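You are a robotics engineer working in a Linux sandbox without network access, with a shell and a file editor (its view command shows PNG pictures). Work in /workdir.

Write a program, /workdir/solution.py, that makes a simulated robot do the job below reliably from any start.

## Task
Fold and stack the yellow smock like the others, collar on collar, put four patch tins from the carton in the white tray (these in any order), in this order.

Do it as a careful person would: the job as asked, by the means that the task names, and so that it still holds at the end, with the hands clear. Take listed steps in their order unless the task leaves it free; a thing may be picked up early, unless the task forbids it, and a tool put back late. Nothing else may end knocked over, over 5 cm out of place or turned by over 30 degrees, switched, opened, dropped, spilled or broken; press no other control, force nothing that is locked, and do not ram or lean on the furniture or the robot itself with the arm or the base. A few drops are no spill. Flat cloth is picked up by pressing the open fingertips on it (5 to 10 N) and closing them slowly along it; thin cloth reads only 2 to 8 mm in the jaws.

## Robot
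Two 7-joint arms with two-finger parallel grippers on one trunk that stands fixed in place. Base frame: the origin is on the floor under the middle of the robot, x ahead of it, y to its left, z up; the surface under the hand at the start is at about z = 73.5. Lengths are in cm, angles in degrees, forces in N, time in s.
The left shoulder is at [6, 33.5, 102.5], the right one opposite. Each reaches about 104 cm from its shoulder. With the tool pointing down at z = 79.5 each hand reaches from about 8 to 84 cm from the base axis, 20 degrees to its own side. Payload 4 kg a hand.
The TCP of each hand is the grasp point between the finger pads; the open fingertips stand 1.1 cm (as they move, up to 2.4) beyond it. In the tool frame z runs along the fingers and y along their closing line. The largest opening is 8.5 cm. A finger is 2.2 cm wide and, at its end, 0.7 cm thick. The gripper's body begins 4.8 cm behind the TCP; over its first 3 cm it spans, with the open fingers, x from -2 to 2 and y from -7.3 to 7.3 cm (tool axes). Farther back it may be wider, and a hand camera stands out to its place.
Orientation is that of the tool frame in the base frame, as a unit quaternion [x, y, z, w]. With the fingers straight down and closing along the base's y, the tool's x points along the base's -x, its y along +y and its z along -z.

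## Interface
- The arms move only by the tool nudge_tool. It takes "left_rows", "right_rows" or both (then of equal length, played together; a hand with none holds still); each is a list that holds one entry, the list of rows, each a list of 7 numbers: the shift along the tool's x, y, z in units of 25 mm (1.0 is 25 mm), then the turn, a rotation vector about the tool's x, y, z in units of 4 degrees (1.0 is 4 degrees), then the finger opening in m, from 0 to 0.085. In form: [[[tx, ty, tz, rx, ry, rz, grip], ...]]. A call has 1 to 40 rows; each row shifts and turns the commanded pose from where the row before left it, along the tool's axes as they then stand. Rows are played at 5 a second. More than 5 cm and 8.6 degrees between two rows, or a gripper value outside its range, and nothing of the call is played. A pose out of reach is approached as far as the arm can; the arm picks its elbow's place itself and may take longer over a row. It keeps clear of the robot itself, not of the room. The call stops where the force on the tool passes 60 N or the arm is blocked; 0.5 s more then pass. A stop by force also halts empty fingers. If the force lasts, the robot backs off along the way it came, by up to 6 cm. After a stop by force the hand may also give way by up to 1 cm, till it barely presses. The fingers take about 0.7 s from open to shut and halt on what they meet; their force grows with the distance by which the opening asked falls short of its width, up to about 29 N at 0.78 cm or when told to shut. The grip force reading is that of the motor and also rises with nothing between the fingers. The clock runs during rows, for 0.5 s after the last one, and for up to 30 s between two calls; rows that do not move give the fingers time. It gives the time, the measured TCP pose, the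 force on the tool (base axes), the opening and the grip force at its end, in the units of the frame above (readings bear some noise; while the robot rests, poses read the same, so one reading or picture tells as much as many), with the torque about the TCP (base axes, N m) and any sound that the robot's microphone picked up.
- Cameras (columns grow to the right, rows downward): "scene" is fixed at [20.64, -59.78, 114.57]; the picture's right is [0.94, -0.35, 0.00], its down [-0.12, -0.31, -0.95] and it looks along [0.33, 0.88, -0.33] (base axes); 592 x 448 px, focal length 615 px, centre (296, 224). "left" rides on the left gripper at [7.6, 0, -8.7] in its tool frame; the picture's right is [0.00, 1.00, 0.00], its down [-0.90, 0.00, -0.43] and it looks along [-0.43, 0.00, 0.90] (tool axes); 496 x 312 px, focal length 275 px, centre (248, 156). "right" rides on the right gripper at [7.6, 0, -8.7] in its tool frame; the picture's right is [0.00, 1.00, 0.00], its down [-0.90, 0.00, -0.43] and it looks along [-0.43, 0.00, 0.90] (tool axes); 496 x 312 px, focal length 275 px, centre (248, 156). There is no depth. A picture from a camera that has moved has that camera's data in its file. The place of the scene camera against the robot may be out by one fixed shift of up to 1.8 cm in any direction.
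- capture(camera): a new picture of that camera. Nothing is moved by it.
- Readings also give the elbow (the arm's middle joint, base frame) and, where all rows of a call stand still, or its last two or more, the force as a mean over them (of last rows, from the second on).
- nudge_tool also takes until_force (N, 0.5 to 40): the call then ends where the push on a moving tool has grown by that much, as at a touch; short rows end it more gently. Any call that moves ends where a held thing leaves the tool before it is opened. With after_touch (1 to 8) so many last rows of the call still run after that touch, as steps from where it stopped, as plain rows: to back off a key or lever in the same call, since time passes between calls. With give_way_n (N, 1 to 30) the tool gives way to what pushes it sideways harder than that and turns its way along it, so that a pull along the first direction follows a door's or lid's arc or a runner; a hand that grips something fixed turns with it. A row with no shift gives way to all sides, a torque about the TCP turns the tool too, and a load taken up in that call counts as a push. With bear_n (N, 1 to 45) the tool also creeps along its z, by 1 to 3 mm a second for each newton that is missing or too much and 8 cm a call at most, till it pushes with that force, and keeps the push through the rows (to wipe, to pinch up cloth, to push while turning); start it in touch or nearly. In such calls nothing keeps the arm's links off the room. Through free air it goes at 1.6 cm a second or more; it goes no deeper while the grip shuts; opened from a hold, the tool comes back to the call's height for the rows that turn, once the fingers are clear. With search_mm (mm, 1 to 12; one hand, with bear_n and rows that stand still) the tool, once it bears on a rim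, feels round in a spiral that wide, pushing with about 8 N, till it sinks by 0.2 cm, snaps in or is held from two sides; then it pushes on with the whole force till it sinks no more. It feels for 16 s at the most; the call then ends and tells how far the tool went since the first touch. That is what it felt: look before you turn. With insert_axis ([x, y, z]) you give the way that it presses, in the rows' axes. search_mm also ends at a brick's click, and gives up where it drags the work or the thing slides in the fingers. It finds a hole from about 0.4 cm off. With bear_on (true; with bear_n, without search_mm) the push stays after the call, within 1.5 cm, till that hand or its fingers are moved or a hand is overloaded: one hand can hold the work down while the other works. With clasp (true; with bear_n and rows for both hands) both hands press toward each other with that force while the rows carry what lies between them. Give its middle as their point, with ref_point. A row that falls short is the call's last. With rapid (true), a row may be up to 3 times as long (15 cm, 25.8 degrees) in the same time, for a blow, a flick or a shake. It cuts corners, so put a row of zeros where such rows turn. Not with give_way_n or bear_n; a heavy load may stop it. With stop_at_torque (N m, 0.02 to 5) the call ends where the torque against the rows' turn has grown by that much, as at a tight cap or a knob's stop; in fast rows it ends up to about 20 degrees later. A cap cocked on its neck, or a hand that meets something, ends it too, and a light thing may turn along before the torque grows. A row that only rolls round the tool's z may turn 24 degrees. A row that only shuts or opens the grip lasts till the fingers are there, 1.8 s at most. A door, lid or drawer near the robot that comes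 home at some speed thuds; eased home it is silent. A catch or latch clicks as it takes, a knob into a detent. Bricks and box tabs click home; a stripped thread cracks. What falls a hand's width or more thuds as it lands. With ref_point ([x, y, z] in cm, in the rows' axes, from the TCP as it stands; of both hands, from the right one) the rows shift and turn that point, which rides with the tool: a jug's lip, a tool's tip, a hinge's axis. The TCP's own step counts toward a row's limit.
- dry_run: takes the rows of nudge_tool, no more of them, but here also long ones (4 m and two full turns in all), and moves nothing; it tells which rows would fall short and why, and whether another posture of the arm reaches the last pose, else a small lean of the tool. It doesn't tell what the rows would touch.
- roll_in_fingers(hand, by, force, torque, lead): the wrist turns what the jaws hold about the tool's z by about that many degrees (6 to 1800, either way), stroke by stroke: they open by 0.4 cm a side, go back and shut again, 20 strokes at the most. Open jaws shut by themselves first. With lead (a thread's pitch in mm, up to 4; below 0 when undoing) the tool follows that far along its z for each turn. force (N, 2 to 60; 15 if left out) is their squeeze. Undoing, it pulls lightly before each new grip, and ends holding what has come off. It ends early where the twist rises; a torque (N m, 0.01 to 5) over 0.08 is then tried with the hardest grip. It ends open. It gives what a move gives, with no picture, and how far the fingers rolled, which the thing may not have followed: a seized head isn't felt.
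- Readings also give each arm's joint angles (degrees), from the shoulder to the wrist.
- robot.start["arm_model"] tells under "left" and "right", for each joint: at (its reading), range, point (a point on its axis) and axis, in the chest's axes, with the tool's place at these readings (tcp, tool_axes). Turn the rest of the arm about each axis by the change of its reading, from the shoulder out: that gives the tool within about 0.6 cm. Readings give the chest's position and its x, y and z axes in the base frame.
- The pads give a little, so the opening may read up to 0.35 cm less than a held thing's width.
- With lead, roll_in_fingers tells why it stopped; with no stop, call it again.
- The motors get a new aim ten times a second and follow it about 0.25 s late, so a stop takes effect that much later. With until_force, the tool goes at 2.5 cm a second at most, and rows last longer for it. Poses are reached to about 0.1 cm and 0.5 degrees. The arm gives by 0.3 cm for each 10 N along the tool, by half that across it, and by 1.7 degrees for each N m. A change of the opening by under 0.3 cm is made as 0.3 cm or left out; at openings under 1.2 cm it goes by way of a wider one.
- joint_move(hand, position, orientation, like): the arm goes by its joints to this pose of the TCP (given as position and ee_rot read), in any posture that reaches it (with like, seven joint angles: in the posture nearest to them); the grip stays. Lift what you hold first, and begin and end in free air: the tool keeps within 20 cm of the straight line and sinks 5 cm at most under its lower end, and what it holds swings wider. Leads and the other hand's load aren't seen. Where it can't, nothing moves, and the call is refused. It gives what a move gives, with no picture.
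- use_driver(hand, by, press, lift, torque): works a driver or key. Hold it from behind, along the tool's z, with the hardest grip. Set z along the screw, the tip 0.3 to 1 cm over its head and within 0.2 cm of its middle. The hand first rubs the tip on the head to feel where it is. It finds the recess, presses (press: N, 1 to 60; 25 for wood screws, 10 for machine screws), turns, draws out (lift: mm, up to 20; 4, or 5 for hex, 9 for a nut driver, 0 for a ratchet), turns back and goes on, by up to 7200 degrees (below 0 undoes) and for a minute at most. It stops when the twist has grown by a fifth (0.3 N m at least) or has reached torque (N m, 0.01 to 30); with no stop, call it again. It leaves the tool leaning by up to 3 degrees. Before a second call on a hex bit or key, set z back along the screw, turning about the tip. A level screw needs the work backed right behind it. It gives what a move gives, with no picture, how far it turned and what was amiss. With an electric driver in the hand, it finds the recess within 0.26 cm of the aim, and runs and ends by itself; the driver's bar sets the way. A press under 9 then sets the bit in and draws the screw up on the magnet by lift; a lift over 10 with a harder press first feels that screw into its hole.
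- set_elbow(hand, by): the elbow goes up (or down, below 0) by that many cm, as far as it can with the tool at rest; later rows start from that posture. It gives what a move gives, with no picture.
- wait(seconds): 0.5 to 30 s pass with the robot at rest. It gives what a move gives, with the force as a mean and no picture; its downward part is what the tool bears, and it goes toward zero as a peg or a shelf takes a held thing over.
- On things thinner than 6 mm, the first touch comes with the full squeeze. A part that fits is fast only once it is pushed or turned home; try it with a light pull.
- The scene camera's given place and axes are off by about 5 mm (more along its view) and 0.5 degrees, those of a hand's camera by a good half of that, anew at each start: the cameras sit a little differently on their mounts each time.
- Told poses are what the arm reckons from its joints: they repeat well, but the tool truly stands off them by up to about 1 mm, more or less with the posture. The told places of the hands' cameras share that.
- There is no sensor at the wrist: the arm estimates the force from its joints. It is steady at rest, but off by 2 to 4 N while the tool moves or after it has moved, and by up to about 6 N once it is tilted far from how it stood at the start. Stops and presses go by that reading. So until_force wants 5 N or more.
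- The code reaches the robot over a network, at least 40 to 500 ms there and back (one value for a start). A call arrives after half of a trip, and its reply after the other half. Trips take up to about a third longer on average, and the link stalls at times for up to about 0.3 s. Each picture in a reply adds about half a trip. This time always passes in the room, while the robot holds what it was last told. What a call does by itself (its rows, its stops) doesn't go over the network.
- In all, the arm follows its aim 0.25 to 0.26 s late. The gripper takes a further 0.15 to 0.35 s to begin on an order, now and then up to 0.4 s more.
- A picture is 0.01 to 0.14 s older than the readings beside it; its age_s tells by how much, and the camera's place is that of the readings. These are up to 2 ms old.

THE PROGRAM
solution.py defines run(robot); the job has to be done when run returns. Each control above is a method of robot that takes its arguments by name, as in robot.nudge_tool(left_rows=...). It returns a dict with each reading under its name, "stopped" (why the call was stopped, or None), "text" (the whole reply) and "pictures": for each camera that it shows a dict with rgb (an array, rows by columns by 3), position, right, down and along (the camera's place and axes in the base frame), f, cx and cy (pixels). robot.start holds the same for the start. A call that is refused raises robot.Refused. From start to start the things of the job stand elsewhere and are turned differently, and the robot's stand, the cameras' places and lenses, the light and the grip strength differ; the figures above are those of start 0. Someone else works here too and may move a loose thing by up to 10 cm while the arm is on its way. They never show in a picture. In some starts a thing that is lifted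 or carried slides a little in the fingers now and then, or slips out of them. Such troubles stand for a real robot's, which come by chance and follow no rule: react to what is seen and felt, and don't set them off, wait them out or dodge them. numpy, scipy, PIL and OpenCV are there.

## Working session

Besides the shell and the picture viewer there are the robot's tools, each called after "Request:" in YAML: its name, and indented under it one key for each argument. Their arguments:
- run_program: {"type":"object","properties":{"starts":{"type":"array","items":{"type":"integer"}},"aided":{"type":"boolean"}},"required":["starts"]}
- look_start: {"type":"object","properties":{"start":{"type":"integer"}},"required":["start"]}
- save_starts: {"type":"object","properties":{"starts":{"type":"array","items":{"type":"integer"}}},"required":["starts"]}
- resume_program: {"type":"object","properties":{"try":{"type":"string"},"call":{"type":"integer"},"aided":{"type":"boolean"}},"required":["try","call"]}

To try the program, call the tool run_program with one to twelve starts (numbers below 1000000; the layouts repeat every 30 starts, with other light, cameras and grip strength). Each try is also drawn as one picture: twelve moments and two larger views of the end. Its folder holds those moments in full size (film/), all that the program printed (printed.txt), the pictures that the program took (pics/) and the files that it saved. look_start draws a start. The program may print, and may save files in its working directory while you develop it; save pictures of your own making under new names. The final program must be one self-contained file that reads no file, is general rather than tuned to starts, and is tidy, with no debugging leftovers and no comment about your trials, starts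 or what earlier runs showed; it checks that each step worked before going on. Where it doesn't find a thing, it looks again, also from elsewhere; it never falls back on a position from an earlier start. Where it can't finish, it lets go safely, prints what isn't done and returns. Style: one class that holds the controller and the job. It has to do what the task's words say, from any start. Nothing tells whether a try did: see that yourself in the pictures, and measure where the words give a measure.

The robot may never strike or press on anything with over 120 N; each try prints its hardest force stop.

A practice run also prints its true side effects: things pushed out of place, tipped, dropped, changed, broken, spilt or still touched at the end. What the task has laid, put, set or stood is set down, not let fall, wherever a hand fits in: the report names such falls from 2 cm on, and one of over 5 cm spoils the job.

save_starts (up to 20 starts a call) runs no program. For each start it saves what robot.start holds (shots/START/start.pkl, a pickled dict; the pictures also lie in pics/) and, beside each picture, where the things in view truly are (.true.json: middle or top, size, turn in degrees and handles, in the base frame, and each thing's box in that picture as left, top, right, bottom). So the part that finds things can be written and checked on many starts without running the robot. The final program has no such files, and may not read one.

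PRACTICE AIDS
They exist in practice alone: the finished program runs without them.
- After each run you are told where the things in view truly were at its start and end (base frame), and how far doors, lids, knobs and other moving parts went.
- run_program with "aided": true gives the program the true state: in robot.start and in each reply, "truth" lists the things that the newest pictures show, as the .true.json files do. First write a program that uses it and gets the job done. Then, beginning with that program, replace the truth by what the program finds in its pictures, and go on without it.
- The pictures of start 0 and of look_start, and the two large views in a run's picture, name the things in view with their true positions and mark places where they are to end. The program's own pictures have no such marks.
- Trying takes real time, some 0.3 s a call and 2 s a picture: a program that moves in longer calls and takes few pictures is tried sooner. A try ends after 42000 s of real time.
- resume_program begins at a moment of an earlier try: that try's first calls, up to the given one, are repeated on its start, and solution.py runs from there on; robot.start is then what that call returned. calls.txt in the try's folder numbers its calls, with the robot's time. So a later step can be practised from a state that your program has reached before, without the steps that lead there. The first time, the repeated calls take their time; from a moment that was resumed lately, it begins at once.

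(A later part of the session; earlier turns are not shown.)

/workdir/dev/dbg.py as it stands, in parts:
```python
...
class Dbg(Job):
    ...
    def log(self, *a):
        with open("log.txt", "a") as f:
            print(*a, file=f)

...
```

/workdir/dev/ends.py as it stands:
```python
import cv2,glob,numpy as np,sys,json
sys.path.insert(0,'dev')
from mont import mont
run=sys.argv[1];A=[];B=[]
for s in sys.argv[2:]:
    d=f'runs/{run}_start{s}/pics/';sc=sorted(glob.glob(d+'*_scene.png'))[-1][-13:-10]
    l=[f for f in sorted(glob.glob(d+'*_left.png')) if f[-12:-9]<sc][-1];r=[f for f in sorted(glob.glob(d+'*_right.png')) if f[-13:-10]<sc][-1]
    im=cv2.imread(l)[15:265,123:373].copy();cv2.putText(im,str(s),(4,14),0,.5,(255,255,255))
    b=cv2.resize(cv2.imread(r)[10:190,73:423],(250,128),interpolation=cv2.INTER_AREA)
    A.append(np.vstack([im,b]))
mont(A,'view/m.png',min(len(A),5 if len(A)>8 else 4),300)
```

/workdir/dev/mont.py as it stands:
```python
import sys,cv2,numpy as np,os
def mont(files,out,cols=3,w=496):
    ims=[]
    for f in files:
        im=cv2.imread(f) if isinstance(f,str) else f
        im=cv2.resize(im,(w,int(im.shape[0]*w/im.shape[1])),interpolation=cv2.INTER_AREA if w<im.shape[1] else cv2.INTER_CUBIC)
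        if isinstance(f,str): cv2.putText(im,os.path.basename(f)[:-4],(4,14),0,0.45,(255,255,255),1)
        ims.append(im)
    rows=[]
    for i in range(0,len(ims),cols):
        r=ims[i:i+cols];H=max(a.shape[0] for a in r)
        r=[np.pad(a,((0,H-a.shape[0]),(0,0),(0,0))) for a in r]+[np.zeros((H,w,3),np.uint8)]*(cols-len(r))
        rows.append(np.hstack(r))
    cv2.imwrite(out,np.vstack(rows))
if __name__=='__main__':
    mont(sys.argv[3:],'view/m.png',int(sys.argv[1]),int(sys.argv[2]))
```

Request:
run_program:
  starts: [78,67,66,69,86,62,65,71,76,73,74,79]
  aided: true

```text
start 78: the program ran to its end; ended at 278 s after 157 calls; force stops 0; side effects: none; picture: runs/012_start78/film.png
truly, at the start (base frame, cm): yellow rain smock middle [51.0, -21.9, 73.9], its own corners (two of the hem, then the upper outer ends) [[23.9, -5.5, 74.2], [26.2, -41.2, 74.7], [65.1, -48.3, 74.5], [61.6, 6.0, 74.5]], the middle of its top edge [73.3, -20.5, 73.7], 100% lying open; patch tin middle [76.6, 22.3, 75.2], turned 44.0 degrees; white tray top [68.1, 42.9, 73.9], turned -74.0 degrees; patch tin middle [77.3, 13.9, 75.2], turned -2.0 degrees; patch tin middle [67.9, 21.6, 75.2], turned 21.0 degrees; patch tin middle [68.5, 13.2, 75.2], turned -25.0 degrees; folded rain smock middle [39.6, 20.4, 79.6], turned -85.0 degrees; folded rain smock middle [39.5, 21.6, 77.5], turned -84.0 degrees; folded rain smock middle [39.4, 20.4, 75.6], turned -86.0 degrees; brown work board middle [39.8, 20.5, 74.0], turned -85.0 degrees; order tray middle [68.1, 42.9, 75.0], turned -74.0 degrees; carton middle [72.6, 17.8, 74.2], turned 5.0 degrees
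truly, at the end (base frame, cm): yellow rain smock middle [39.9, 20.7, 82.0], its own corners (two of the hem, then the upper outer ends) [[50.1, 24.8, 81.6], [51.1, 16.0, 81.5], [45.7, 23.9, 82.2], [46.5, 16.8, 81.5]], the middle of its top edge [52.7, 21.6, 80.8], 29% lying open; patch tin middle [65.4, 38.4, 75.2], turned 56.0 degrees; white tray top [68.1, 42.9, 73.9], turned -74.0 degrees; patch tin middle [72.8, 40.5, 75.2], turned 76.0 degrees; patch tin middle [69.5, 47.4, 75.2], turned -50.0 degrees; patch tin middle [63.5, 44.9, 75.2], turned 31.0 degrees; carton middle [72.6, 17.8, 74.2], turned 5.0 degrees; folded rain smock middle [39.6, 20.4, 79.6], turned -85.0 degrees; folded rain smock middle [39.5, 21.6, 77.5], turned -84.0 degrees; folded rain smock middle [39.4, 20.4, 75.6], turned -86.0 degrees; brown work board middle [39.8, 20.5, 74.0], turned -85.0 degrees; order tray middle [68.1, 42.9, 75.0], turned -74.0 degrees

start 67: the program ran to its end; ended at 302 s after 151 calls; force stops 0; side effects: none; picture: runs/012_start67/film.png
truly, at the start (base frame, cm): yellow rain smock middle [51.0, -16.9, 73.9], its own corners (two of the hem, then the upper outer ends) [[23.9, -0.5, 74.2], [26.2, -36.2, 74.7], [65.1, -43.2, 74.5], [61.5, 11.0, 74.5]], the middle of its top edge [73.3, -15.5, 73.7], 100% lying open; patch tin middle [78.1, 28.8, 75.2], turned 66.0 degrees; white tray top [69.9, 47.6, 73.9], turned -81.0 degrees; patch tin middle [81.8, 21.3, 75.2], turned 20.0 degrees; patch tin middle [70.2, 24.9, 75.2], turned 43.0 degrees; patch tin middle [74.0, 17.4, 75.2], turned -3.0 degrees; folded rain smock middle [38.2, 28.5, 79.6], turned -84.0 degrees; folded rain smock middle [38.1, 29.7, 77.5], turned -83.0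 degrees; folded rain smock middle [37.9, 28.4, 75.6], turned -85.0 degrees; brown work board middle [38.4, 28.5, 74.0], turned -84.0 degrees; carton middle [76.0, 23.1, 74.2], turned 27.0 degrees; order tray middle [69.9, 47.6, 75.0], turned -81.0 degrees
truly, at the end (base frame, cm): yellow rain smock middle [37.0, 28.1, 81.9], its own corners (two of the hem, then the upper outer ends) [[47.6, 32.4, 81.6], [48.8, 23.6, 82.3], [41.2, 30.9, 82.2], [43.9, 24.4, 81.5]], the middle of its top edge [49.7, 29.6, 81.3], 29% lying open; patch tin middle [66.5, 43.5, 75.2], turned 82.0 degrees; white tray top [69.9, 47.6, 73.9], turned -81.0 degrees; patch tin middle [74.4, 44.5, 75.2], turned 47.0 degrees; patch tin middle [72.3, 51.2, 75.2], turned 51.0 degrees; patch tin middle [66.5, 50.5, 75.2], turned 51.0 degrees; carton middle [76.0, 23.0, 74.2], turned 27.0 degrees; folded rain smock middle [38.2, 28.5, 79.6], turned -84.0 degrees; folded rain smock middle [38.0, 29.7, 77.5], turned -83.0 degrees; folded rain smock middle [37.9, 28.4, 75.6], turned -85.0 degrees; brown work board middle [38.4, 28.5, 74.0], turned -84.0 degrees; order tray middle [69.9, 47.6, 75.0], turned -81.0 degrees

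start 66: the program ran to its end; ended at 378 s after 168 calls; force stops 0; side effects: none; picture: runs/012_start66/film.png
truly, at the start (base frame, cm): yellow rain smock middle [49.2, -17.0, 73.9], its own corners (two of the hem, then the upper outer ends) [[75.2, -35.1, 74.2], [75.0, 0.7, 74.7], [36.7, 10.1, 74.5], [36.9, -44.3, 74.5]], the middle of its top edge [26.8, -17.1, 73.7], 100% lying open; patch tin middle [75.2, 18.4, 75.2], turned -5.0 degrees; white tray top [68.9, 49.9, 73.9], turned -108.0 degrees; patch tin middle [74.9, 26.8, 75.2], turned 41.0 degrees; patch tin middle [66.1, 26.5, 75.2], turned 18.0 degrees; patch tin middle [66.4, 18.1, 75.2], turned -28.0 degrees; folded rain smock middle [40.1, 25.1, 79.6], turned -90.0 degrees; folded rain smock middle [40.3, 26.1, 77.5], turned -89.0 degrees; folded rain smock middle [39.9, 25.1, 75.6], turned -91.0 degrees; brown work board middle [40.3, 25.2, 74.0], turned -90.0 degrees; order tray middle [68.9, 49.9, 75.0], turned -108.0 degrees; carton middle [70.7, 22.5, 74.2], turned 2.0 degrees
truly, at the end (base frame, cm): yellow rain smock middle [39.5, 23.5, 81.8], its own corners (two of the hem, then the upper outer ends) [[51.2, 29.8, 81.7], [51.0, 18.6, 81.3], [42.8, 27.2, 81.0], [43.4, 20.7, 82.0]], the middle of its top edge [51.9, 22.6, 81.1], 29% lying open; patch tin middle [71.6, 44.6, 75.2], turned 20.0 degrees; white tray top [68.9, 49.9, 73.9], turned -108.0 degrees; patch tin middle [64.1, 47.0, 75.2], turned 53.0 degrees; patch tin middle [73.3, 51.1, 75.2], turned -19.0 degrees; patch tin middle [66.9, 53.2, 75.2], turned -7.0 degrees; carton middle [70.6, 22.3, 74.2], turned 2.0 degrees; folded rain smock middle [40.1, 25.1, 79.6], turned -90.0 degrees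; folded rain smock middle [40.3, 26.1, 77.5], turned -89.0 degrees; folded rain smock middle [39.8, 25.1, 75.6], turned -91.0 degrees; brown work board middle [40.3, 25.2, 74.0], turned -90.0 degrees; order tray middle [68.9, 49.9, 75.0], turned -108.0 degrees

start 69: the program ran to its end; ended at 312 s after 150 calls; force stops 0; side effects: none; picture: runs/012_start69/film.png
truly, at the start (base frame, cm): yellow rain smock middle [49.2, -12.0, 73.9], its own corners (two of the hem, then the upper outer ends) [[74.9, -30.4, 74.2], [75.3, 5.3, 74.7], [37.1, 15.3, 74.5], [36.5, -39.1, 74.5]], the middle of its top edge [26.8, -11.8, 73.7], 100% lying open; patch tin middle [75.0, 30.9, 75.2], turned -64.0 degrees; white tray top [67.1, 53.3, 73.9], turned -113.0 degrees; patch tin middle [66.7, 29.4, 75.2], turned -110.0 degrees; patch tin middle [76.6, 22.3, 75.2], turned -41.0 degrees; patch tin middle [68.3, 20.8, 75.2], turned -87.0 degrees; folded rain smock middle [39.2, 35.3, 79.6], turned -86.0 degrees; folded rain smock middle [39.1, 36.6, 77.5], turned -85.0 degrees; folded rain smock middle [38.9, 35.3, 75.6], turned -87.0 degrees; brown work board middle [39.4, 35.4, 74.0], turned -86.0 degrees; order tray middle [67.1, 53.3, 75.0], turned -113.0 degrees; carton middle [71.6, 25.8, 74.2], turned -80.0 degrees
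truly, at the end (base frame, cm): yellow rain smock middle [38.1, 34.9, 81.9], its own corners (two of the hem, then the upper outer ends) [[48.4, 41.8, 81.6], [49.2, 31.1, 81.6], [42.9, 39.2, 81.1], [43.1, 34.2, 81.6]], the middle of its top edge [50.7, 35.2, 81.0], 31% lying open; patch tin middle [62.2, 51.3, 75.2], turned -69.0 degrees; white tray top [67.1, 53.3, 73.9], turned -113.0 degrees; patch tin middle [69.3, 48.4, 75.2], turned -117.0 degrees; patch tin middle [71.0, 56.7, 75.2], turned 37.0 degrees; patch tin middle [64.8, 57.8, 75.2], turned -98.0 degrees; carton middle [71.6, 25.8, 74.2], turned -80.0 degrees; folded rain smock middle [39.2, 35.3, 79.6], turned -86.0 degrees; folded rain smock middle [39.1, 36.6, 77.5], turned -85.0 degrees; folded rain smock middle [38.9, 35.3, 75.6], turned -87.0 degrees; brown work board middle [39.4, 35.4, 74.0], turned -86.0 degrees; order tray middle [67.1, 53.3, 75.0], turned -113.0 degrees

start 86: the program ran to its end; ended at 296 s after 155 calls; force stops 0; side effects: none; picture: runs/012_start86/film.png
truly, at the start (base frame, cm): yellow rain smock middle [51.0, -12.0, 73.9], its own corners (two of the hem, then the upper outer ends) [[25.0, 6.1, 74.2], [25.1, -29.6, 74.7], [63.4, -39.2, 74.5], [63.3, 15.2, 74.5]], the middle of its top edge [73.4, -12.0, 73.7], 100% lying open; patch tin middle [68.9, 29.9, 75.2], turned 161.0 degrees; white tray top [63.5, 55.0, 73.9], turned -78.0 degrees; patch tin middle [77.5, 28.0, 75.2], turned 138.0 degrees; patch tin middle [75.7, 19.8, 75.2], turned -176.0 degrees; patch tin middle [67.1, 21.7, 75.2], turned -153.0 degrees; folded rain smock middle [37.5, 25.6, 79.6], turned -94.0 degrees; folded rain smock middle [38.3, 26.2, 77.5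], turned -93.0 degrees; folded rain smock middle [37.2, 25.6, 75.6], turned -95.0 degrees; brown work board middle [37.7, 25.7, 74.0], turned -94.0 degrees; carton middle [72.3, 24.8, 74.2], turned 168.0 degrees; order tray middle [63.5, 55.0, 75.0], turned -78.0 degrees
truly, at the end (base frame, cm): yellow rain smock middle [36.4, 26.3, 81.8], its own corners (two of the hem, then the upper outer ends) [[47.4, 28.4, 81.6], [46.6, 19.2, 81.6], [41.9, 28.7, 82.1], [41.6, 22.2, 81.1]], the middle of its top edge [49.2, 26.3, 80.9], 31% lying open; patch tin middle [60.7, 51.5, 75.2], turned 125.0 degrees; white tray top [63.5, 55.0, 73.9], turned -78.0 degrees; patch tin middle [68.2, 53.0, 75.2], turned 92.0 degrees; patch tin middle [65.3, 33.4, 76.2], turned -142.0 degrees; patch tin middle [75.7, 19.8, 75.2], turned -176.0 degrees; carton middle [72.3, 24.9, 74.2], turned 168.0 degrees; order tray middle [63.5, 55.0, 75.0], turned -78.0 degrees; folded rain smock middle [37.5, 25.6, 79.6], turned -94.0 degrees; folded rain smock middle [38.3, 26.2, 77.5], turned -93.0 degrees; folded rain smock middle [37.2, 25.6, 75.6], turned -95.0 degrees; brown work board middle [37.7, 25.7, 74.0], turned -94.0 degrees
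Stopped because a tin finds no place in the tray. Not done: putting four tins in the tray.

start 62: the program ran to its end; ended at 310 s after 151 calls; force stops 0; side effects: none; picture: runs/012_start62/film.png
truly, at the start (base frame, cm): yellow rain smock middle [51.0, -2.0, 73.9], its own corners (two of the hem, then the upper outer ends) [[25.2, 16.3, 74.2], [24.9, -19.4, 74.7], [63.1, -29.3, 74.5], [63.5, 25.1, 74.5]], the middle of its top edge [73.4, -2.2, 73.7], 100% lying open; patch tin middle [74.3, 26.4, 75.2], turned -49.0 degrees; white tray top [64.3, 60.4, 73.9], turned -102.0 degrees; patch tin middle [79.9, 32.7, 75.2], turned -3.0 degrees; patch tin middle [73.3, 38.5, 75.2], turned -26.0 degrees; patch tin middle [67.7, 32.3, 75.2], turned -72.0 degrees; folded rain smock middle [36.2, 37.7, 79.6], turned -86.0 degrees; folded rain smock middle [36.2, 39.0, 77.5], turned -86.0 degrees; folded rain smock middle [36.0, 37.7, 75.6], turned -87.0 degrees; brown work board middle [36.4, 37.8, 74.0], turned -86.0 degrees; order tray middle [64.3, 60.4, 75.0], turned -102.0 degrees; carton middle [73.8, 32.5, 74.2], turned -42.0 degrees
truly, at the end (base frame, cm): yellow rain smock middle [35.0, 37.4, 81.8], its own corners (two of the hem, then the upper outer ends) [[45.5, 40.8, 81.6], [45.7, 31.4, 81.7], [41.4, 40.5, 82.2], [40.8, 33.2, 81.3]], the middle of its top edge [47.7, 38.9, 80.8], 30% lying open; patch tin middle [67.4, 56.2, 75.2], turned -54.0 degrees; white tray top [64.3, 60.4, 73.9], turned -102.0 degrees; patch tin middle [59.7, 57.9, 75.2], turned -86.0 degrees; patch tin middle [67.6, 64.3, 75.2], turned 63.0 degrees; patch tin middle [61.0, 64.6, 75.2], turned -48.0 degrees; carton middle [73.8, 32.5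, 74.2], turned -42.0 degrees; folded rain smock middle [36.2, 37.7, 79.6], turned -86.0 degrees; folded rain smock middle [36.2, 39.0, 77.5], turned -86.0 degrees; folded rain smock middle [36.0, 37.7, 75.6], turned -87.0 degrees; brown work board middle [36.4, 37.8, 74.0], turned -86.0 degrees

start 65: the program ran to its end; ended at 295 s after 152 calls; force stops 0; side effects: none; picture: runs/012_start65/film.png
truly, at the start (base frame, cm): yellow rain smock middle [49.2, -17.1, 73.9], its own corners (two of the hem, then the upper outer ends) [[76.5, -33.1, 74.2], [73.6, 2.6, 74.7], [34.6, 9.0, 74.5], [39.1, -45.2, 74.5]], the middle of its top edge [26.8, -18.9, 73.7], 100% lying open; patch tin middle [61.6, 20.1, 75.2], turned 85.0 degrees; white tray top [66.3, 47.3, 73.9], turned -75.0 degrees; patch tin middle [72.6, 25.4, 75.2], turned 62.0 degrees; patch tin middle [69.5, 17.1, 75.2], turned 39.0 degrees; patch tin middle [64.8, 28.3, 75.2], turned 108.0 degrees; folded rain smock middle [37.4, 27.3, 79.6], turned -88.0 degrees; folded rain smock middle [37.4, 28.5, 77.5], turned -87.0 degrees; folded rain smock middle [37.1, 27.3, 75.6], turned -88.0 degrees; brown work board middle [37.6, 27.4, 74.0], turned -88.0 degrees; carton middle [67.1, 22.7, 74.2], turned 69.0 degrees; order tray middle [66.3, 47.3, 75.0], turned -75.0 degrees
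truly, at the end (base frame, cm): yellow rain smock middle [35.6, 27.0, 81.8], its own corners (two of the hem, then the upper outer ends) [[45.7, 33.3, 81.7], [46.0, 24.9, 82.0], [41.0, 31.5, 81.1], [40.3, 25.9, 81.8]], the middle of its top edge [48.6, 26.4, 81.0], 31% lying open; patch tin middle [63.4, 42.8, 75.2], turned 90.0 degrees; white tray top [66.3, 47.2, 73.9], turned -75.0 degrees; patch tin middle [70.9, 44.6, 75.2], turned 37.0 degrees; patch tin middle [67.7, 51.7, 75.2], turned 161.0 degrees; patch tin middle [62.2, 49.6, 75.2], turned 64.0 degrees; carton middle [67.1, 22.7, 74.2], turned 69.0 degrees; folded rain smock middle [37.4, 27.3, 79.6], turned -88.0 degrees; folded rain smock middle [37.4, 28.5, 77.5], turned -87.0 degrees; folded rain smock middle [37.1, 27.3, 75.6], turned -88.0 degrees; brown work board middle [37.6, 27.4, 74.0], turned -88.0 degrees; order tray middle [66.3, 47.2, 75.0], turned -75.0 degrees

start 71: the program ran to its end; ended at 360 s after 171 calls; force stops 0; side effects: none; picture: runs/012_start71/film.png
truly, at the start (base frame, cm): yellow rain smock middle [49.2, -17.0, 73.9], its own corners (two of the hem, then the upper outer ends) [[75.5, -34.6, 74.2], [74.7, 1.2, 74.7], [36.1, 9.8, 74.5], [37.5, -44.5, 74.5]], the middle of its top edge [26.8, -17.6, 73.7], 100% lying open; patch tin middle [78.7, 19.0, 75.2], turned 53.0 degrees; white tray top [70.9, 46.6, 73.9], turned -99.0 degrees; patch tin middle [74.3, 11.4, 75.2], turned 30.0 degrees; patch tin middle [67.0, 15.6, 75.2], turned 76.0 degrees; patch tin middle [71.4, 23.2, 75.2], turned 99.0 degrees; folded rain smock middle [37.9, 27.9, 79.6], turned -87.0 degrees; folded rain smock middle [37.8, 29.1, 77.5], turned -86.0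 degrees; folded rain smock middle [37.6, 27.9, 75.6], turned -88.0 degrees; brown work board middle [38.1, 27.9, 74.0], turned -87.0 degrees; carton middle [72.9, 17.3, 74.2], turned 60.0 degrees; order tray middle [70.9, 46.6, 75.0], turned -99.0 degrees
truly, at the end (base frame, cm): yellow rain smock middle [36.9, 27.3, 82.2], its own corners (two of the hem, then the upper outer ends) [[45.2, 28.3, 81.3], [46.7, 26.5, 81.1], [43.8, 32.0, 81.5], [44.5, 25.9, 83.1]], the middle of its top edge [50.2, 28.0, 80.6], 29% lying open; patch tin middle [66.5, 44.3, 75.2], turned 69.0 degrees; white tray top [70.9, 46.6, 73.9], turned -99.0 degrees; patch tin middle [75.2, 49.5, 75.2], turned 31.0 degrees; patch tin middle [73.6, 43.2, 75.2], turned 114.0 degrees; patch tin middle [69.0, 50.7, 75.2], turned 79.0 degrees; carton middle [72.9, 17.3, 74.2], turned 60.0 degrees; folded rain smock middle [37.8, 27.9, 79.6], turned -87.0 degrees; folded rain smock middle [37.8, 29.1, 77.5], turned -86.0 degrees; folded rain smock middle [37.6, 27.9, 75.6], turned -88.0 degrees; brown work board middle [38.1, 27.9, 74.0], turned -87.0 degrees

start 76: the program ran to its end; ended at 315 s after 163 calls; force stops 0; side effects: none; picture: runs/012_start76/film.png
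truly, at the start (base frame, cm): yellow rain smock middle [51.0, -7.0, 73.9], its own corners (two of the hem, then the upper outer ends) [[24.2, 9.9, 74.2], [25.9, -25.8, 74.7], [64.7, -33.5, 74.5], [62.0, 20.8, 74.5]], the middle of its top edge [73.4, -5.8, 73.7], 100% lying open; patch tin middle [75.1, 24.4, 75.2], turned -102.0 degrees; white tray top [65.9, 57.6, 73.9], turned -101.0 degrees; patch tin middle [82.0, 29.9, 75.2], turned -125.0 degrees; patch tin middle [76.7, 36.4, 75.2], turned -171.0 degrees; patch tin middle [69.8, 30.9, 75.2], turned -148.0 degrees; folded rain smock middle [37.7, 38.2, 79.6], turned -85.0 degrees; folded rain smock middle [37.6, 39.5, 77.5], turned -85.0 degrees; folded rain smock middle [37.4, 38.2, 75.6], turned -86.0 degrees; brown work board middle [37.9, 38.3, 74.0], turned -86.0 degrees; order tray middle [65.9, 57.6, 75.0], turned -101.0 degrees; carton middle [75.9, 30.4, 74.2], turned -141.0 degrees
truly, at the end (base frame, cm): yellow rain smock middle [36.4, 39.2, 81.8], its own corners (two of the hem, then the upper outer ends) [[46.6, 43.4, 81.7], [48.8, 32.3, 81.5], [40.4, 44.0, 82.2], [42.3, 35.3, 81.1]], the middle of its top edge [49.3, 41.2, 80.8], 30% lying open; patch tin middle [61.5, 55.4, 75.2], turned 177.0 degrees; white tray top [66.0, 57.6, 73.9], turned -101.0 degrees; patch tin middle [69.2, 54.1, 75.2], turned -174.0 degrees; patch tin middle [69.1, 61.9, 75.2], turned -47.0 degrees; patch tin middle [63.8, 61.1, 75.2], turned -63.0 degrees; carton middle [75.9, 30.4, 74.2], turned -142.0 degrees; folded rain smock middle [37.7, 38.2, 79.6], turned -85.0 degrees; folded rain smock middle [37.6, 39.5, 77.5], turned -85.0 degrees; folded rain smock middle [37.4, 38.2, 75.6], turned -86.0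 degrees; brown work board middle [37.9, 38.3, 74.0], turned -86.0 degrees; order tray middle [66.0, 57.6, 75.0], turned -101.0 degrees

start 73: the program ran to its end; ended at 279 s after 151 calls; force stops 0; side effects: none; picture: runs/012_start73/film.png
truly, at the start (base frame, cm): yellow rain smock middle [51.0, -2.0, 73.9], its own corners (two of the hem, then the upper outer ends) [[25.2, 16.4, 74.2], [24.9, -19.4, 74.7], [63.1, -29.3, 74.5], [63.6, 25.1, 74.5]], the middle of its top edge [73.4, -2.2, 73.7], 100% lying open; patch tin middle [76.5, 41.6, 75.2], turned 97.0 degrees; white tray top [58.5, 60.9, 73.9], turned -92.0 degrees; patch tin middle [68.3, 39.5, 75.2], turned 143.0 degrees; patch tin middle [78.6, 33.1, 75.2], turned 74.0 degrees; patch tin middle [70.5, 31.0, 75.2], turned 120.0 degrees; order tray middle [58.5, 60.9, 75.0], turned -92.0 degrees; folded rain smock middle [39.1, 35.6, 79.6], turned -91.0 degrees; folded rain smock middle [39.5, 36.4, 77.5], turned -90.0 degrees; folded rain smock middle [38.8, 35.6, 75.6], turned -91.0 degrees; brown work board middle [39.3, 35.6, 74.0], turned -91.0 degrees; carton middle [73.5, 36.3, 74.2], turned 104.0 degrees
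truly, at the end (base frame, cm): yellow rain smock middle [38.1, 35.1, 81.9], its own corners (two of the hem, then the upper outer ends) [[49.1, 38.3, 81.6], [50.2, 31.0, 81.5], [42.3, 40.2, 82.3], [42.9, 29.5, 81.6]], the middle of its top edge [50.7, 34.0, 81.3], 28% lying open; patch tin middle [62.1, 57.2, 75.2], turned 146.0 degrees; white tray top [58.5, 60.9, 73.9], turned -92.0 degrees; patch tin middle [54.2, 57.1, 75.2], turned 104.0 degrees; patch tin middle [61.2, 64.3, 75.2], turned 169.0 degrees; patch tin middle [55.1, 63.8, 75.2], turned 72.0 degrees; carton middle [73.5, 36.2, 74.2], turned 104.0 degrees; folded rain smock middle [39.1, 35.6, 79.6], turned -91.0 degrees; folded rain smock middle [39.4, 36.4, 77.5], turned -90.0 degrees; folded rain smock middle [38.8, 35.6, 75.6], turned -91.0 degrees; brown work board middle [39.3, 35.6, 74.0], turned -91.0 degrees; order tray middle [58.5, 60.9, 75.0], turned -92.0 degrees; smock tub middle [64.0, -45.7, 77.0], turned -90.0 degrees

start 74: the program ran to its end; ended at 380 s after 165 calls; force stops 0; side effects: none; picture: runs/012_start74/film.png
truly, at the start (base frame, cm): yellow rain smock middle [49.2, -17.0, 73.9], its own corners (two of the hem, then the upper outer ends) [[75.2, -35.0, 74.2], [75.0, 0.8, 74.7], [36.6, 10.1, 74.5], [37.0, -44.3, 74.5]], the middle of its top edge [26.8, -17.2, 73.7], 100% lying open; patch tin middle [68.0, 26.2, 75.2], turned 171.0 degrees; white tray top [68.5, 49.2, 73.9], turned -98.0 degrees; patch tin middle [62.8, 15.2, 75.2], turned -120.0 degrees; patch tin middle [71.0, 18.3, 75.2], turned -143.0 degrees; patch tin middle [59.8, 23.1, 75.2], turned -166.0 degrees; folded rain smock middle [36.0, 26.3, 79.6], turned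 -92.0 degrees; folded rain smock middle [36.6, 27.0, 77.5], turned -92.0 degrees; folded rain smock middle [35.7, 26.3, 75.6], turned -93.0 degrees; brown work board middle [36.2, 26.4, 74.0], turned -92.0 degrees; carton middle [65.4, 20.7, 74.2], turned -159.0 degrees; order tray middle [68.5, 49.2, 75.0], turned -98.0 degrees
truly, at the end (base frame, cm): yellow rain smock middle [35.0, 26.1, 82.0], its own corners (two of the hem, then the upper outer ends) [[46.7, 30.1, 82.1], [45.5, 25.2, 82.2], [42.6, 28.5, 81.6], [37.9, 21.4, 82.6]], the middle of its top edge [47.3, 25.5, 82.0], 28% lying open; patch tin middle [71.9, 45.6, 75.2], turned 162.0 degrees; white tray top [68.5, 49.2, 73.9], turned -98.0 degrees; patch tin middle [64.1, 46.6, 75.2], turned -169.0 degrees; patch tin middle [71.4, 53.5, 75.2], turned -76.0 degrees; patch tin middle [65.5, 53.6, 75.2], turned -108.0 degrees; carton middle [65.4, 20.7, 74.2], turned -159.0 degrees; folded rain smock middle [36.0, 26.3, 79.6], turned -92.0 degrees; folded rain smock middle [36.6, 27.0, 77.5], turned -92.0 degrees; folded rain smock middle [35.7, 26.3, 75.6], turned -93.0 degrees; brown work board middle [36.2, 26.4, 74.0], turned -92.0 degrees

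start 79: the program ran to its end; ended at 254 s after 112 calls; force stops 0; side effects: none; picture: runs/012_start79/film.png
truly, at the start (base frame, cm): yellow rain smock middle [49.2, -12.1, 73.9], its own corners (two of the hem, then the upper outer ends) [[76.0, -28.8, 74.2], [74.2, 6.9, 74.7], [35.4, 14.4, 74.5], [38.3, -39.9, 74.5]], the middle of its top edge [26.8, -13.2, 73.7], 100% lying open; patch tin middle [73.0, 18.0, 75.2], turned -49.0 degrees; white tray top [71.3, 48.3, 73.9], turned -69.0 degrees; patch tin middle [64.6, 17.6, 75.2], turned -95.0 degrees; patch tin middle [64.2, 26.4, 75.2], turned -118.0 degrees; patch tin middle [72.6, 26.8, 75.2], turned -72.0 degrees; folded rain smock middle [38.3, 33.8, 79.6], turned -97.0 degrees; folded rain smock middle [39.1, 34.3, 77.5], turned -96.0 degrees; folded rain smock middle [38.0, 33.8, 75.6], turned -98.0 degrees; brown work board middle [38.5, 33.8, 74.0], turned -97.0 degrees; order tray middle [71.3, 48.3, 75.0], turned -69.0 degrees; carton middle [68.6, 22.2, 74.2], turned -88.0 degrees
truly, at the end (base frame, cm): yellow rain smock middle [37.7, 33.9, 81.8], its own corners (two of the hem, then the upper outer ends) [[49.5, 36.9, 81.7], [48.3, 30.1, 81.7], [44.1, 37.5, 81.5], [40.1, 30.2, 82.2]], the middle of its top edge [50.1, 33.1, 81.5], 29% lying open; patch tin middle [70.8, 43.3, 76.4], turned 11.0 degrees; patch tin middle [64.6, 17.6, 75.2], turned -95.0 degrees; patch tin middle [64.2, 26.4, 75.2], turned -118.0 degrees; patch tin middle [73.0, 18.0, 75.2], turned -49.0 degrees; folded rain smock middle [38.2, 33.8, 79.6], turned -97.0 degrees; carton middle [68.6, 22.2, 74.2], turned -88.0 degrees; folded rain smock middle [39.0, 34.3, 77.5], turned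 -96.0 degrees
Stopped because the tray or a tin is not in sight. Not done: putting four tins in the tray.
```

```bash
cd /workdir; cat > dev/notes.sh <<'P'
#!/bin/bash
r=$1; shift
for s in "$@"; do echo "== $s"; grep -h NOTE /workdir/runs/${r}_start$s/log.txt | grep -v "tray\|rim\|down\|NOTE pile\|held \[" | sed 's/NOTE //; s/, /,/g; s/TRUE /T/; s/ fit / f/; s/\[\[/[/g; s/\]\]/]/g; s/\],\[/ /g; s/the commanded.*//' | cut -c1-200; done
P
bash dev/notes.sh 012 78 67 66 69 86 62 65 71 76 73 74 79; python3 dev/ends.py 012 78 67 66 69 86 62 65 71 76 73 74 79
```

```text
== 78
layout 18 {}
fold 1 8.4 d [6.5,6.5] [-17.8,8.3 -18.1,8.5 -26.4,8.2] f0.14 [0.4 0.2] T([0.3,-0.2 0.0,-17.2 38.0,-27.3 36.3,-9.2 48.0,-0.2],76.0)
fold -1 10.5 d [4.0,-0.5] [-12.1,7.2 -10.8,8.6 -10.2,9.4] f0.23 [-0.6 -0.7] T([1.9,-2.0 0.6,-5.6 38.9,4.9 39.2,-6.9 48.3,0.4],77.0)
packet u 0.4 26.9 v [-11.0,10.4 -11.1,11.2 -11.6,11.4] max -11.7 11.6 off 2.1 T([22.3,3.7 22.5,-5.2 17.9,3.2 18.0,-4.0 24.6,0.3],84.8)
== 67
layout 7 {}
fold 1 8.4 d [6.5,6.5] [-17.9,8.9 -18.1,8.4 -26.4,8.2] f0.11 [0.1 0.3] T([0.2,0.2 0.0,-17.8 38.2,-27.6 37.3,-8.7 48.2,-0.7],75.8)
fold -1 10.5 d [2.8,-0.4] [-10.3,8.9 -10.2,9.6 -10.0,10.0] f0.17 [-0.2 -1.6] T([1.4,-0.5 0.4,-4.7 38.4,4.1 39.6,-6.4 48.2,0.0],76.5)
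packet u -1.2 25.3 v [-11.1,10.5 -11.2,11.2 -11.6,11.3] max -11.7 11.5 off 1.2 T([22.4,3.0 22.6,-5.8 15.9,2.3 17.8,-4.5 24.2,0.0],85.4)
== 66
layout 6 {}
fold -1 8.3 d [4.0,4.0] [-8.9,17.8 -8.6,17.9 -8.6,26.3] f0.11 [-0.   0.5] T([-0.3,17.1 0.2,-1.8 36.6,5.7 37.6,26.3 47.7,-0.4],75.4)
fold 1 10.4 d [2.7,-1.5] [-9.4,11.5 -9.2,11.1 -9.2,10.7] f0.16 [-0.2  1.9] T([-0.2,6.4 0.2,-2.8 36.4,5.1 36.4,-4.6 47.8,-0.6],76.0)
packet u -0.2 24.8 v [-11.5,10.5 -12.2,11.2 -12.7,11.5] max -12.7 11.8 off 1.6 T([23.0,5.3 22.8,-5.9 14.5,2.7 15.2,-3.8 23.6,-1.9],84.3)
SHORT 302.5 stopped in row 5 (left hand): the held thing left the tool; 
== 69
layout 9 {}
fold -1 8.4 d [4.0,4.0] [-8.7,17.9 -8.0,18.0 -7.9,26.4] f0.14 [-0.7 -0.2] T([0.3,17.6 0.8,-1.5 38.7,9.2 38.0,26.6 48.3,-0.1],75.8)
fold 1 10.5 d [3.2,0.2] [-9.3,11.4 -9.5,11.0 -9.6,10.7] f0.11 [-0.   1.3] T([0.6,5.0 0.7,-2.1 39.2,6.4 36.1,-2.3 48.2,-0.3],76.3)
packet u -1.1 25.5 v [-11.2,10.4 -11.6,11.1 -12.1,12.0] max -12.2 12.1 off 1.1 T([22.3,5.8 22.2,-4.9 16.6,3.7 16.4,-1.3 24.0,-0.9],84.7)
== 86
layout 26 {'SLACK': 3}
fold 1 8.4 d [6.5,6.5] [-18.0,8.8 -18.2,8.5 -26.7,8.0] f0.13 [ 0.3 -0. ] T([-0.1,0.4 0.3,-17.5 38.4,-27.1 37.5,-9.9 48.3,-0.1],75.6)
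fold -1 10.5 d [3.0,-0.1] [-11.3,9.9 -11.1,10.1 -11.0,10.3] f0.14 [-0.2 -1.8] T([0.6,2.1 0.8,-4.9 39.1,3.0 39.4,-5.7 48.3,0.2],76.9)
packet u -0.8 25.7 v [-11.1,11.2 -11.1,11.4 -11.1,12.2] max -11.3 12.5 off 1.4 T([21.9,2.8 21.7,-6.4 16.3,2.8 16.5,-3.7 23.8,0.9],84.4)
== 62
layout 2 {'SLACK': 3}
fold 1 8.3 d [6.5,6.5] [-17.7,8.8 -17.8,8.3 -26.3,8.0] f0.12 [ 0.4 -0.5] T([-0.1,0.8 0.1,-17.3 38.1,-27.0 37.9,-9.9 48.2,-0.1],76.0)
fold -1 10.4 d [2.8,-0.1] [-11.6,8.9 -10.7,9.2 -10.6,9.4] f0.16 [-0.5 -1.2] T([0.5,1.4 0.8,-5.7 39.4,4.3 39.4,-7.0 48.2,0.3],77.0)
packet u -1.5 25.2 v [-11.0,10.5 -11.3,11.1 -12.1,11.4] max -12.1 11.6 off 1.5 T([21.6,2.5 21.2,-6.9 17.5,2.5 16.4,-4.7 23.7,0.5],84.4)
== 65
layout 5 {'SLACK': 3}
fold -1 8.4 d [4.0,4.0] [-8.9,17.9 -8.2,18.1 -8.2,26.3] f0.15 [-0.4 -0.2] T([0.3,17.6 0.5,-1.3 38.9,9.0 38.0,26.4 48.4,-0.3],76.1)
fold 1 10.5 d [2.8,-0.4] [-8.9,11.9 -9.1,11.6 -9.5,11.0] f0.13 [-0.4  1. ] T([0.8,7.1 0.8,-1.6 39.4,6.5 36.1,-3.1 48.3,-0.3],76.7)
packet u -1.5 24.6 v [-11.0,10.5 -11.7,11.1 -12.3,11.9] max -12.4 12.0 off 1.5 T([21.1,5.6 21.0,-2.8 16.3,4.0 15.3,-1.5 23.6,-1.4],84.8)
== 71
layout 11 {'SLACK': 3}
fold -1 8.4 d [4.0,4.0] [-7.7,18.2 -7.8,18.4 -8.1,26.2] f0.69 [-0.5 -1.9] T([4.3,16.3 1.7,1.5 38.7,10.0 37.7,26.7 48.3,0.5],79.0)
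fold 1 10.5 d [5.0,-0.2] [-6.3,13.1 -7.8,11.9 -9.9,11.3] f0.52 [ 0.1 -0.9] T([2.8,5.9 3.0,3.0 41.7,5.3 39.3,-1.6 48.1,0.6],77.4)
fold 1 10.5 d [2.0,-0.2] [-8.4,8.8 -9.5,8.7 -10.6,10.2] f0.46 [0.2 2.5] T([2.8,-0.9 3.6,0.4 40.8,4.6 40.1,-4.7 48.2,0.4],77.8)
packet u -0.7 25.8 v [-11.2,10.5 -11.1,11.1 -11.6,11.3] max -12.1 11.6 off 1.1 T([19.4,-0.3 20.8,-2.2 18.3,3.4 18.6,-2.7 24.4,-0.9],85.6)
== 76
layout 16 {'SLACK': 5}
fold 1 8.3 d [6.5,6.5] [-18.3,9.0 -18.2,8.6 -26.7,7.9] f0.25 [ 0.7 -1. ] T([0.2,1.2 0.7,-17.0 37.8,-26.8 37.0,-9.8 48.3,-0.1],76.4)
fold -1 10.4 d [2.5,0.1] [-12.1,10.0 -11.1,10.0 -10.7,10.3] f0.16 [-0.1 -1. ] T([0.9,2.5 1.0,-7.0 38.6,4.4 39.6,-5.7 48.4,0.3],76.9)
packet u -1.2 24.8 v [-11.2,11.2 -11.2,11.6 -10.9,12.5] max -11.3 12.8 off 1.7 T([21.3,3.8 22.6,-7.4 15.2,4.9 16.4,-3.9 23.8,1.4],84.7)
SHORT 196.6 stopped in row 5 (left hand): the held thing left the tool; 
== 73
layout 13 {'SLACK': 5}
fold 1 8.3 d [6.5,6.5] [-17.7,8.3 -18.0,8.0 -26.2,8.0] f0.1 [0.2 0.7] T([-0.5,0.0 -0.3,-17.8 37.9,-27.4 38.0,-10.0 47.8,-0.3],75.7)
fold -1 10.4 d [3.7,-0.2] [-9.7,9.4 -9.7,9.9 -9.7,10.8] f0.12 [-0.8 -3.7] T([0.8,0.7 0.3,-2.9 38.4,6.1 40.5,-4.8 47.9,0.0],76.3)
packet u -0.5 25.0 v [-11.1,10.4 -11.1,11.1 -11.6,11.4] max -11.9 11.4 off 0.9 T([21.8,2.9 23.0,-4.4 15.0,4.8 15.6,-5.9 23.5,-1.4],84.5)
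== 74
layout 14 {'SLACK': 5}
fold -1 8.4 d [4.0,4.0] [-8.6,17.9 -8.0,18.0 -7.7,26.7] f0.13 [ 0.9 -1. ] T([-0.3,17.9 0.1,-0.2 34.3,-2.7 37.6,26.9 47.8,0.5],76.4)
fold 1 10.5 d [3.4,0.6] [-10.4,8.7 -10.8,8.4 -11.3,9.0] f0.23 [-0.1  3. ] T([-0.3,2.8 1.6,-1.1 36.1,-8.1 38.1,-6.4 48.0,-0.6],76.6)
packet u -0.8 25.2 v [-11.0,10.5 -11.2,11.1 -11.8,11.4] max -12.0 11.5 off 0.9 T([22.9,3.9 21.9,-1.0 18.9,2.2 14.5,-5.1 23.7,-0.6],84.2)
SHORT 275.0 stopped in row 2 (left hand): the held thing left the tool; 
== 79
layout 19 {'SLACK': 5}
fold -1 8.3 d [4.0,4.0] [-8.8,18.2 -8.1,18.2 -8.1,26.5] f0.15 [ 0.3 -0.6] T([-0.2,17.9 0.5,-0.4 37.4,8.4 37.7,26.7 48.0,0.0],76.0)
fold 1 10.4 d [2.8,-0.4] [-8.4,11.0 -9.1,11.0 -10.0,10.4] f0.13 [-0.1  1. ] T([0.1,4.9 1.6,0.8 39.3,5.6 36.7,-4.3 48.0,-0.4],76.3)
packet u -0.3 26.0 v [-11.1,10.7 -11.1,11.2 -10.9,11.4] max -11.2 11.5 off 1.3 T([22.9,4.1 22.5,-2.8 17.5,4.1 14.4,-3.7 23.9,0.4],84.1)
SHORT 218.9 stopped in row 7 (left hand): the held thing left the tool; 
```

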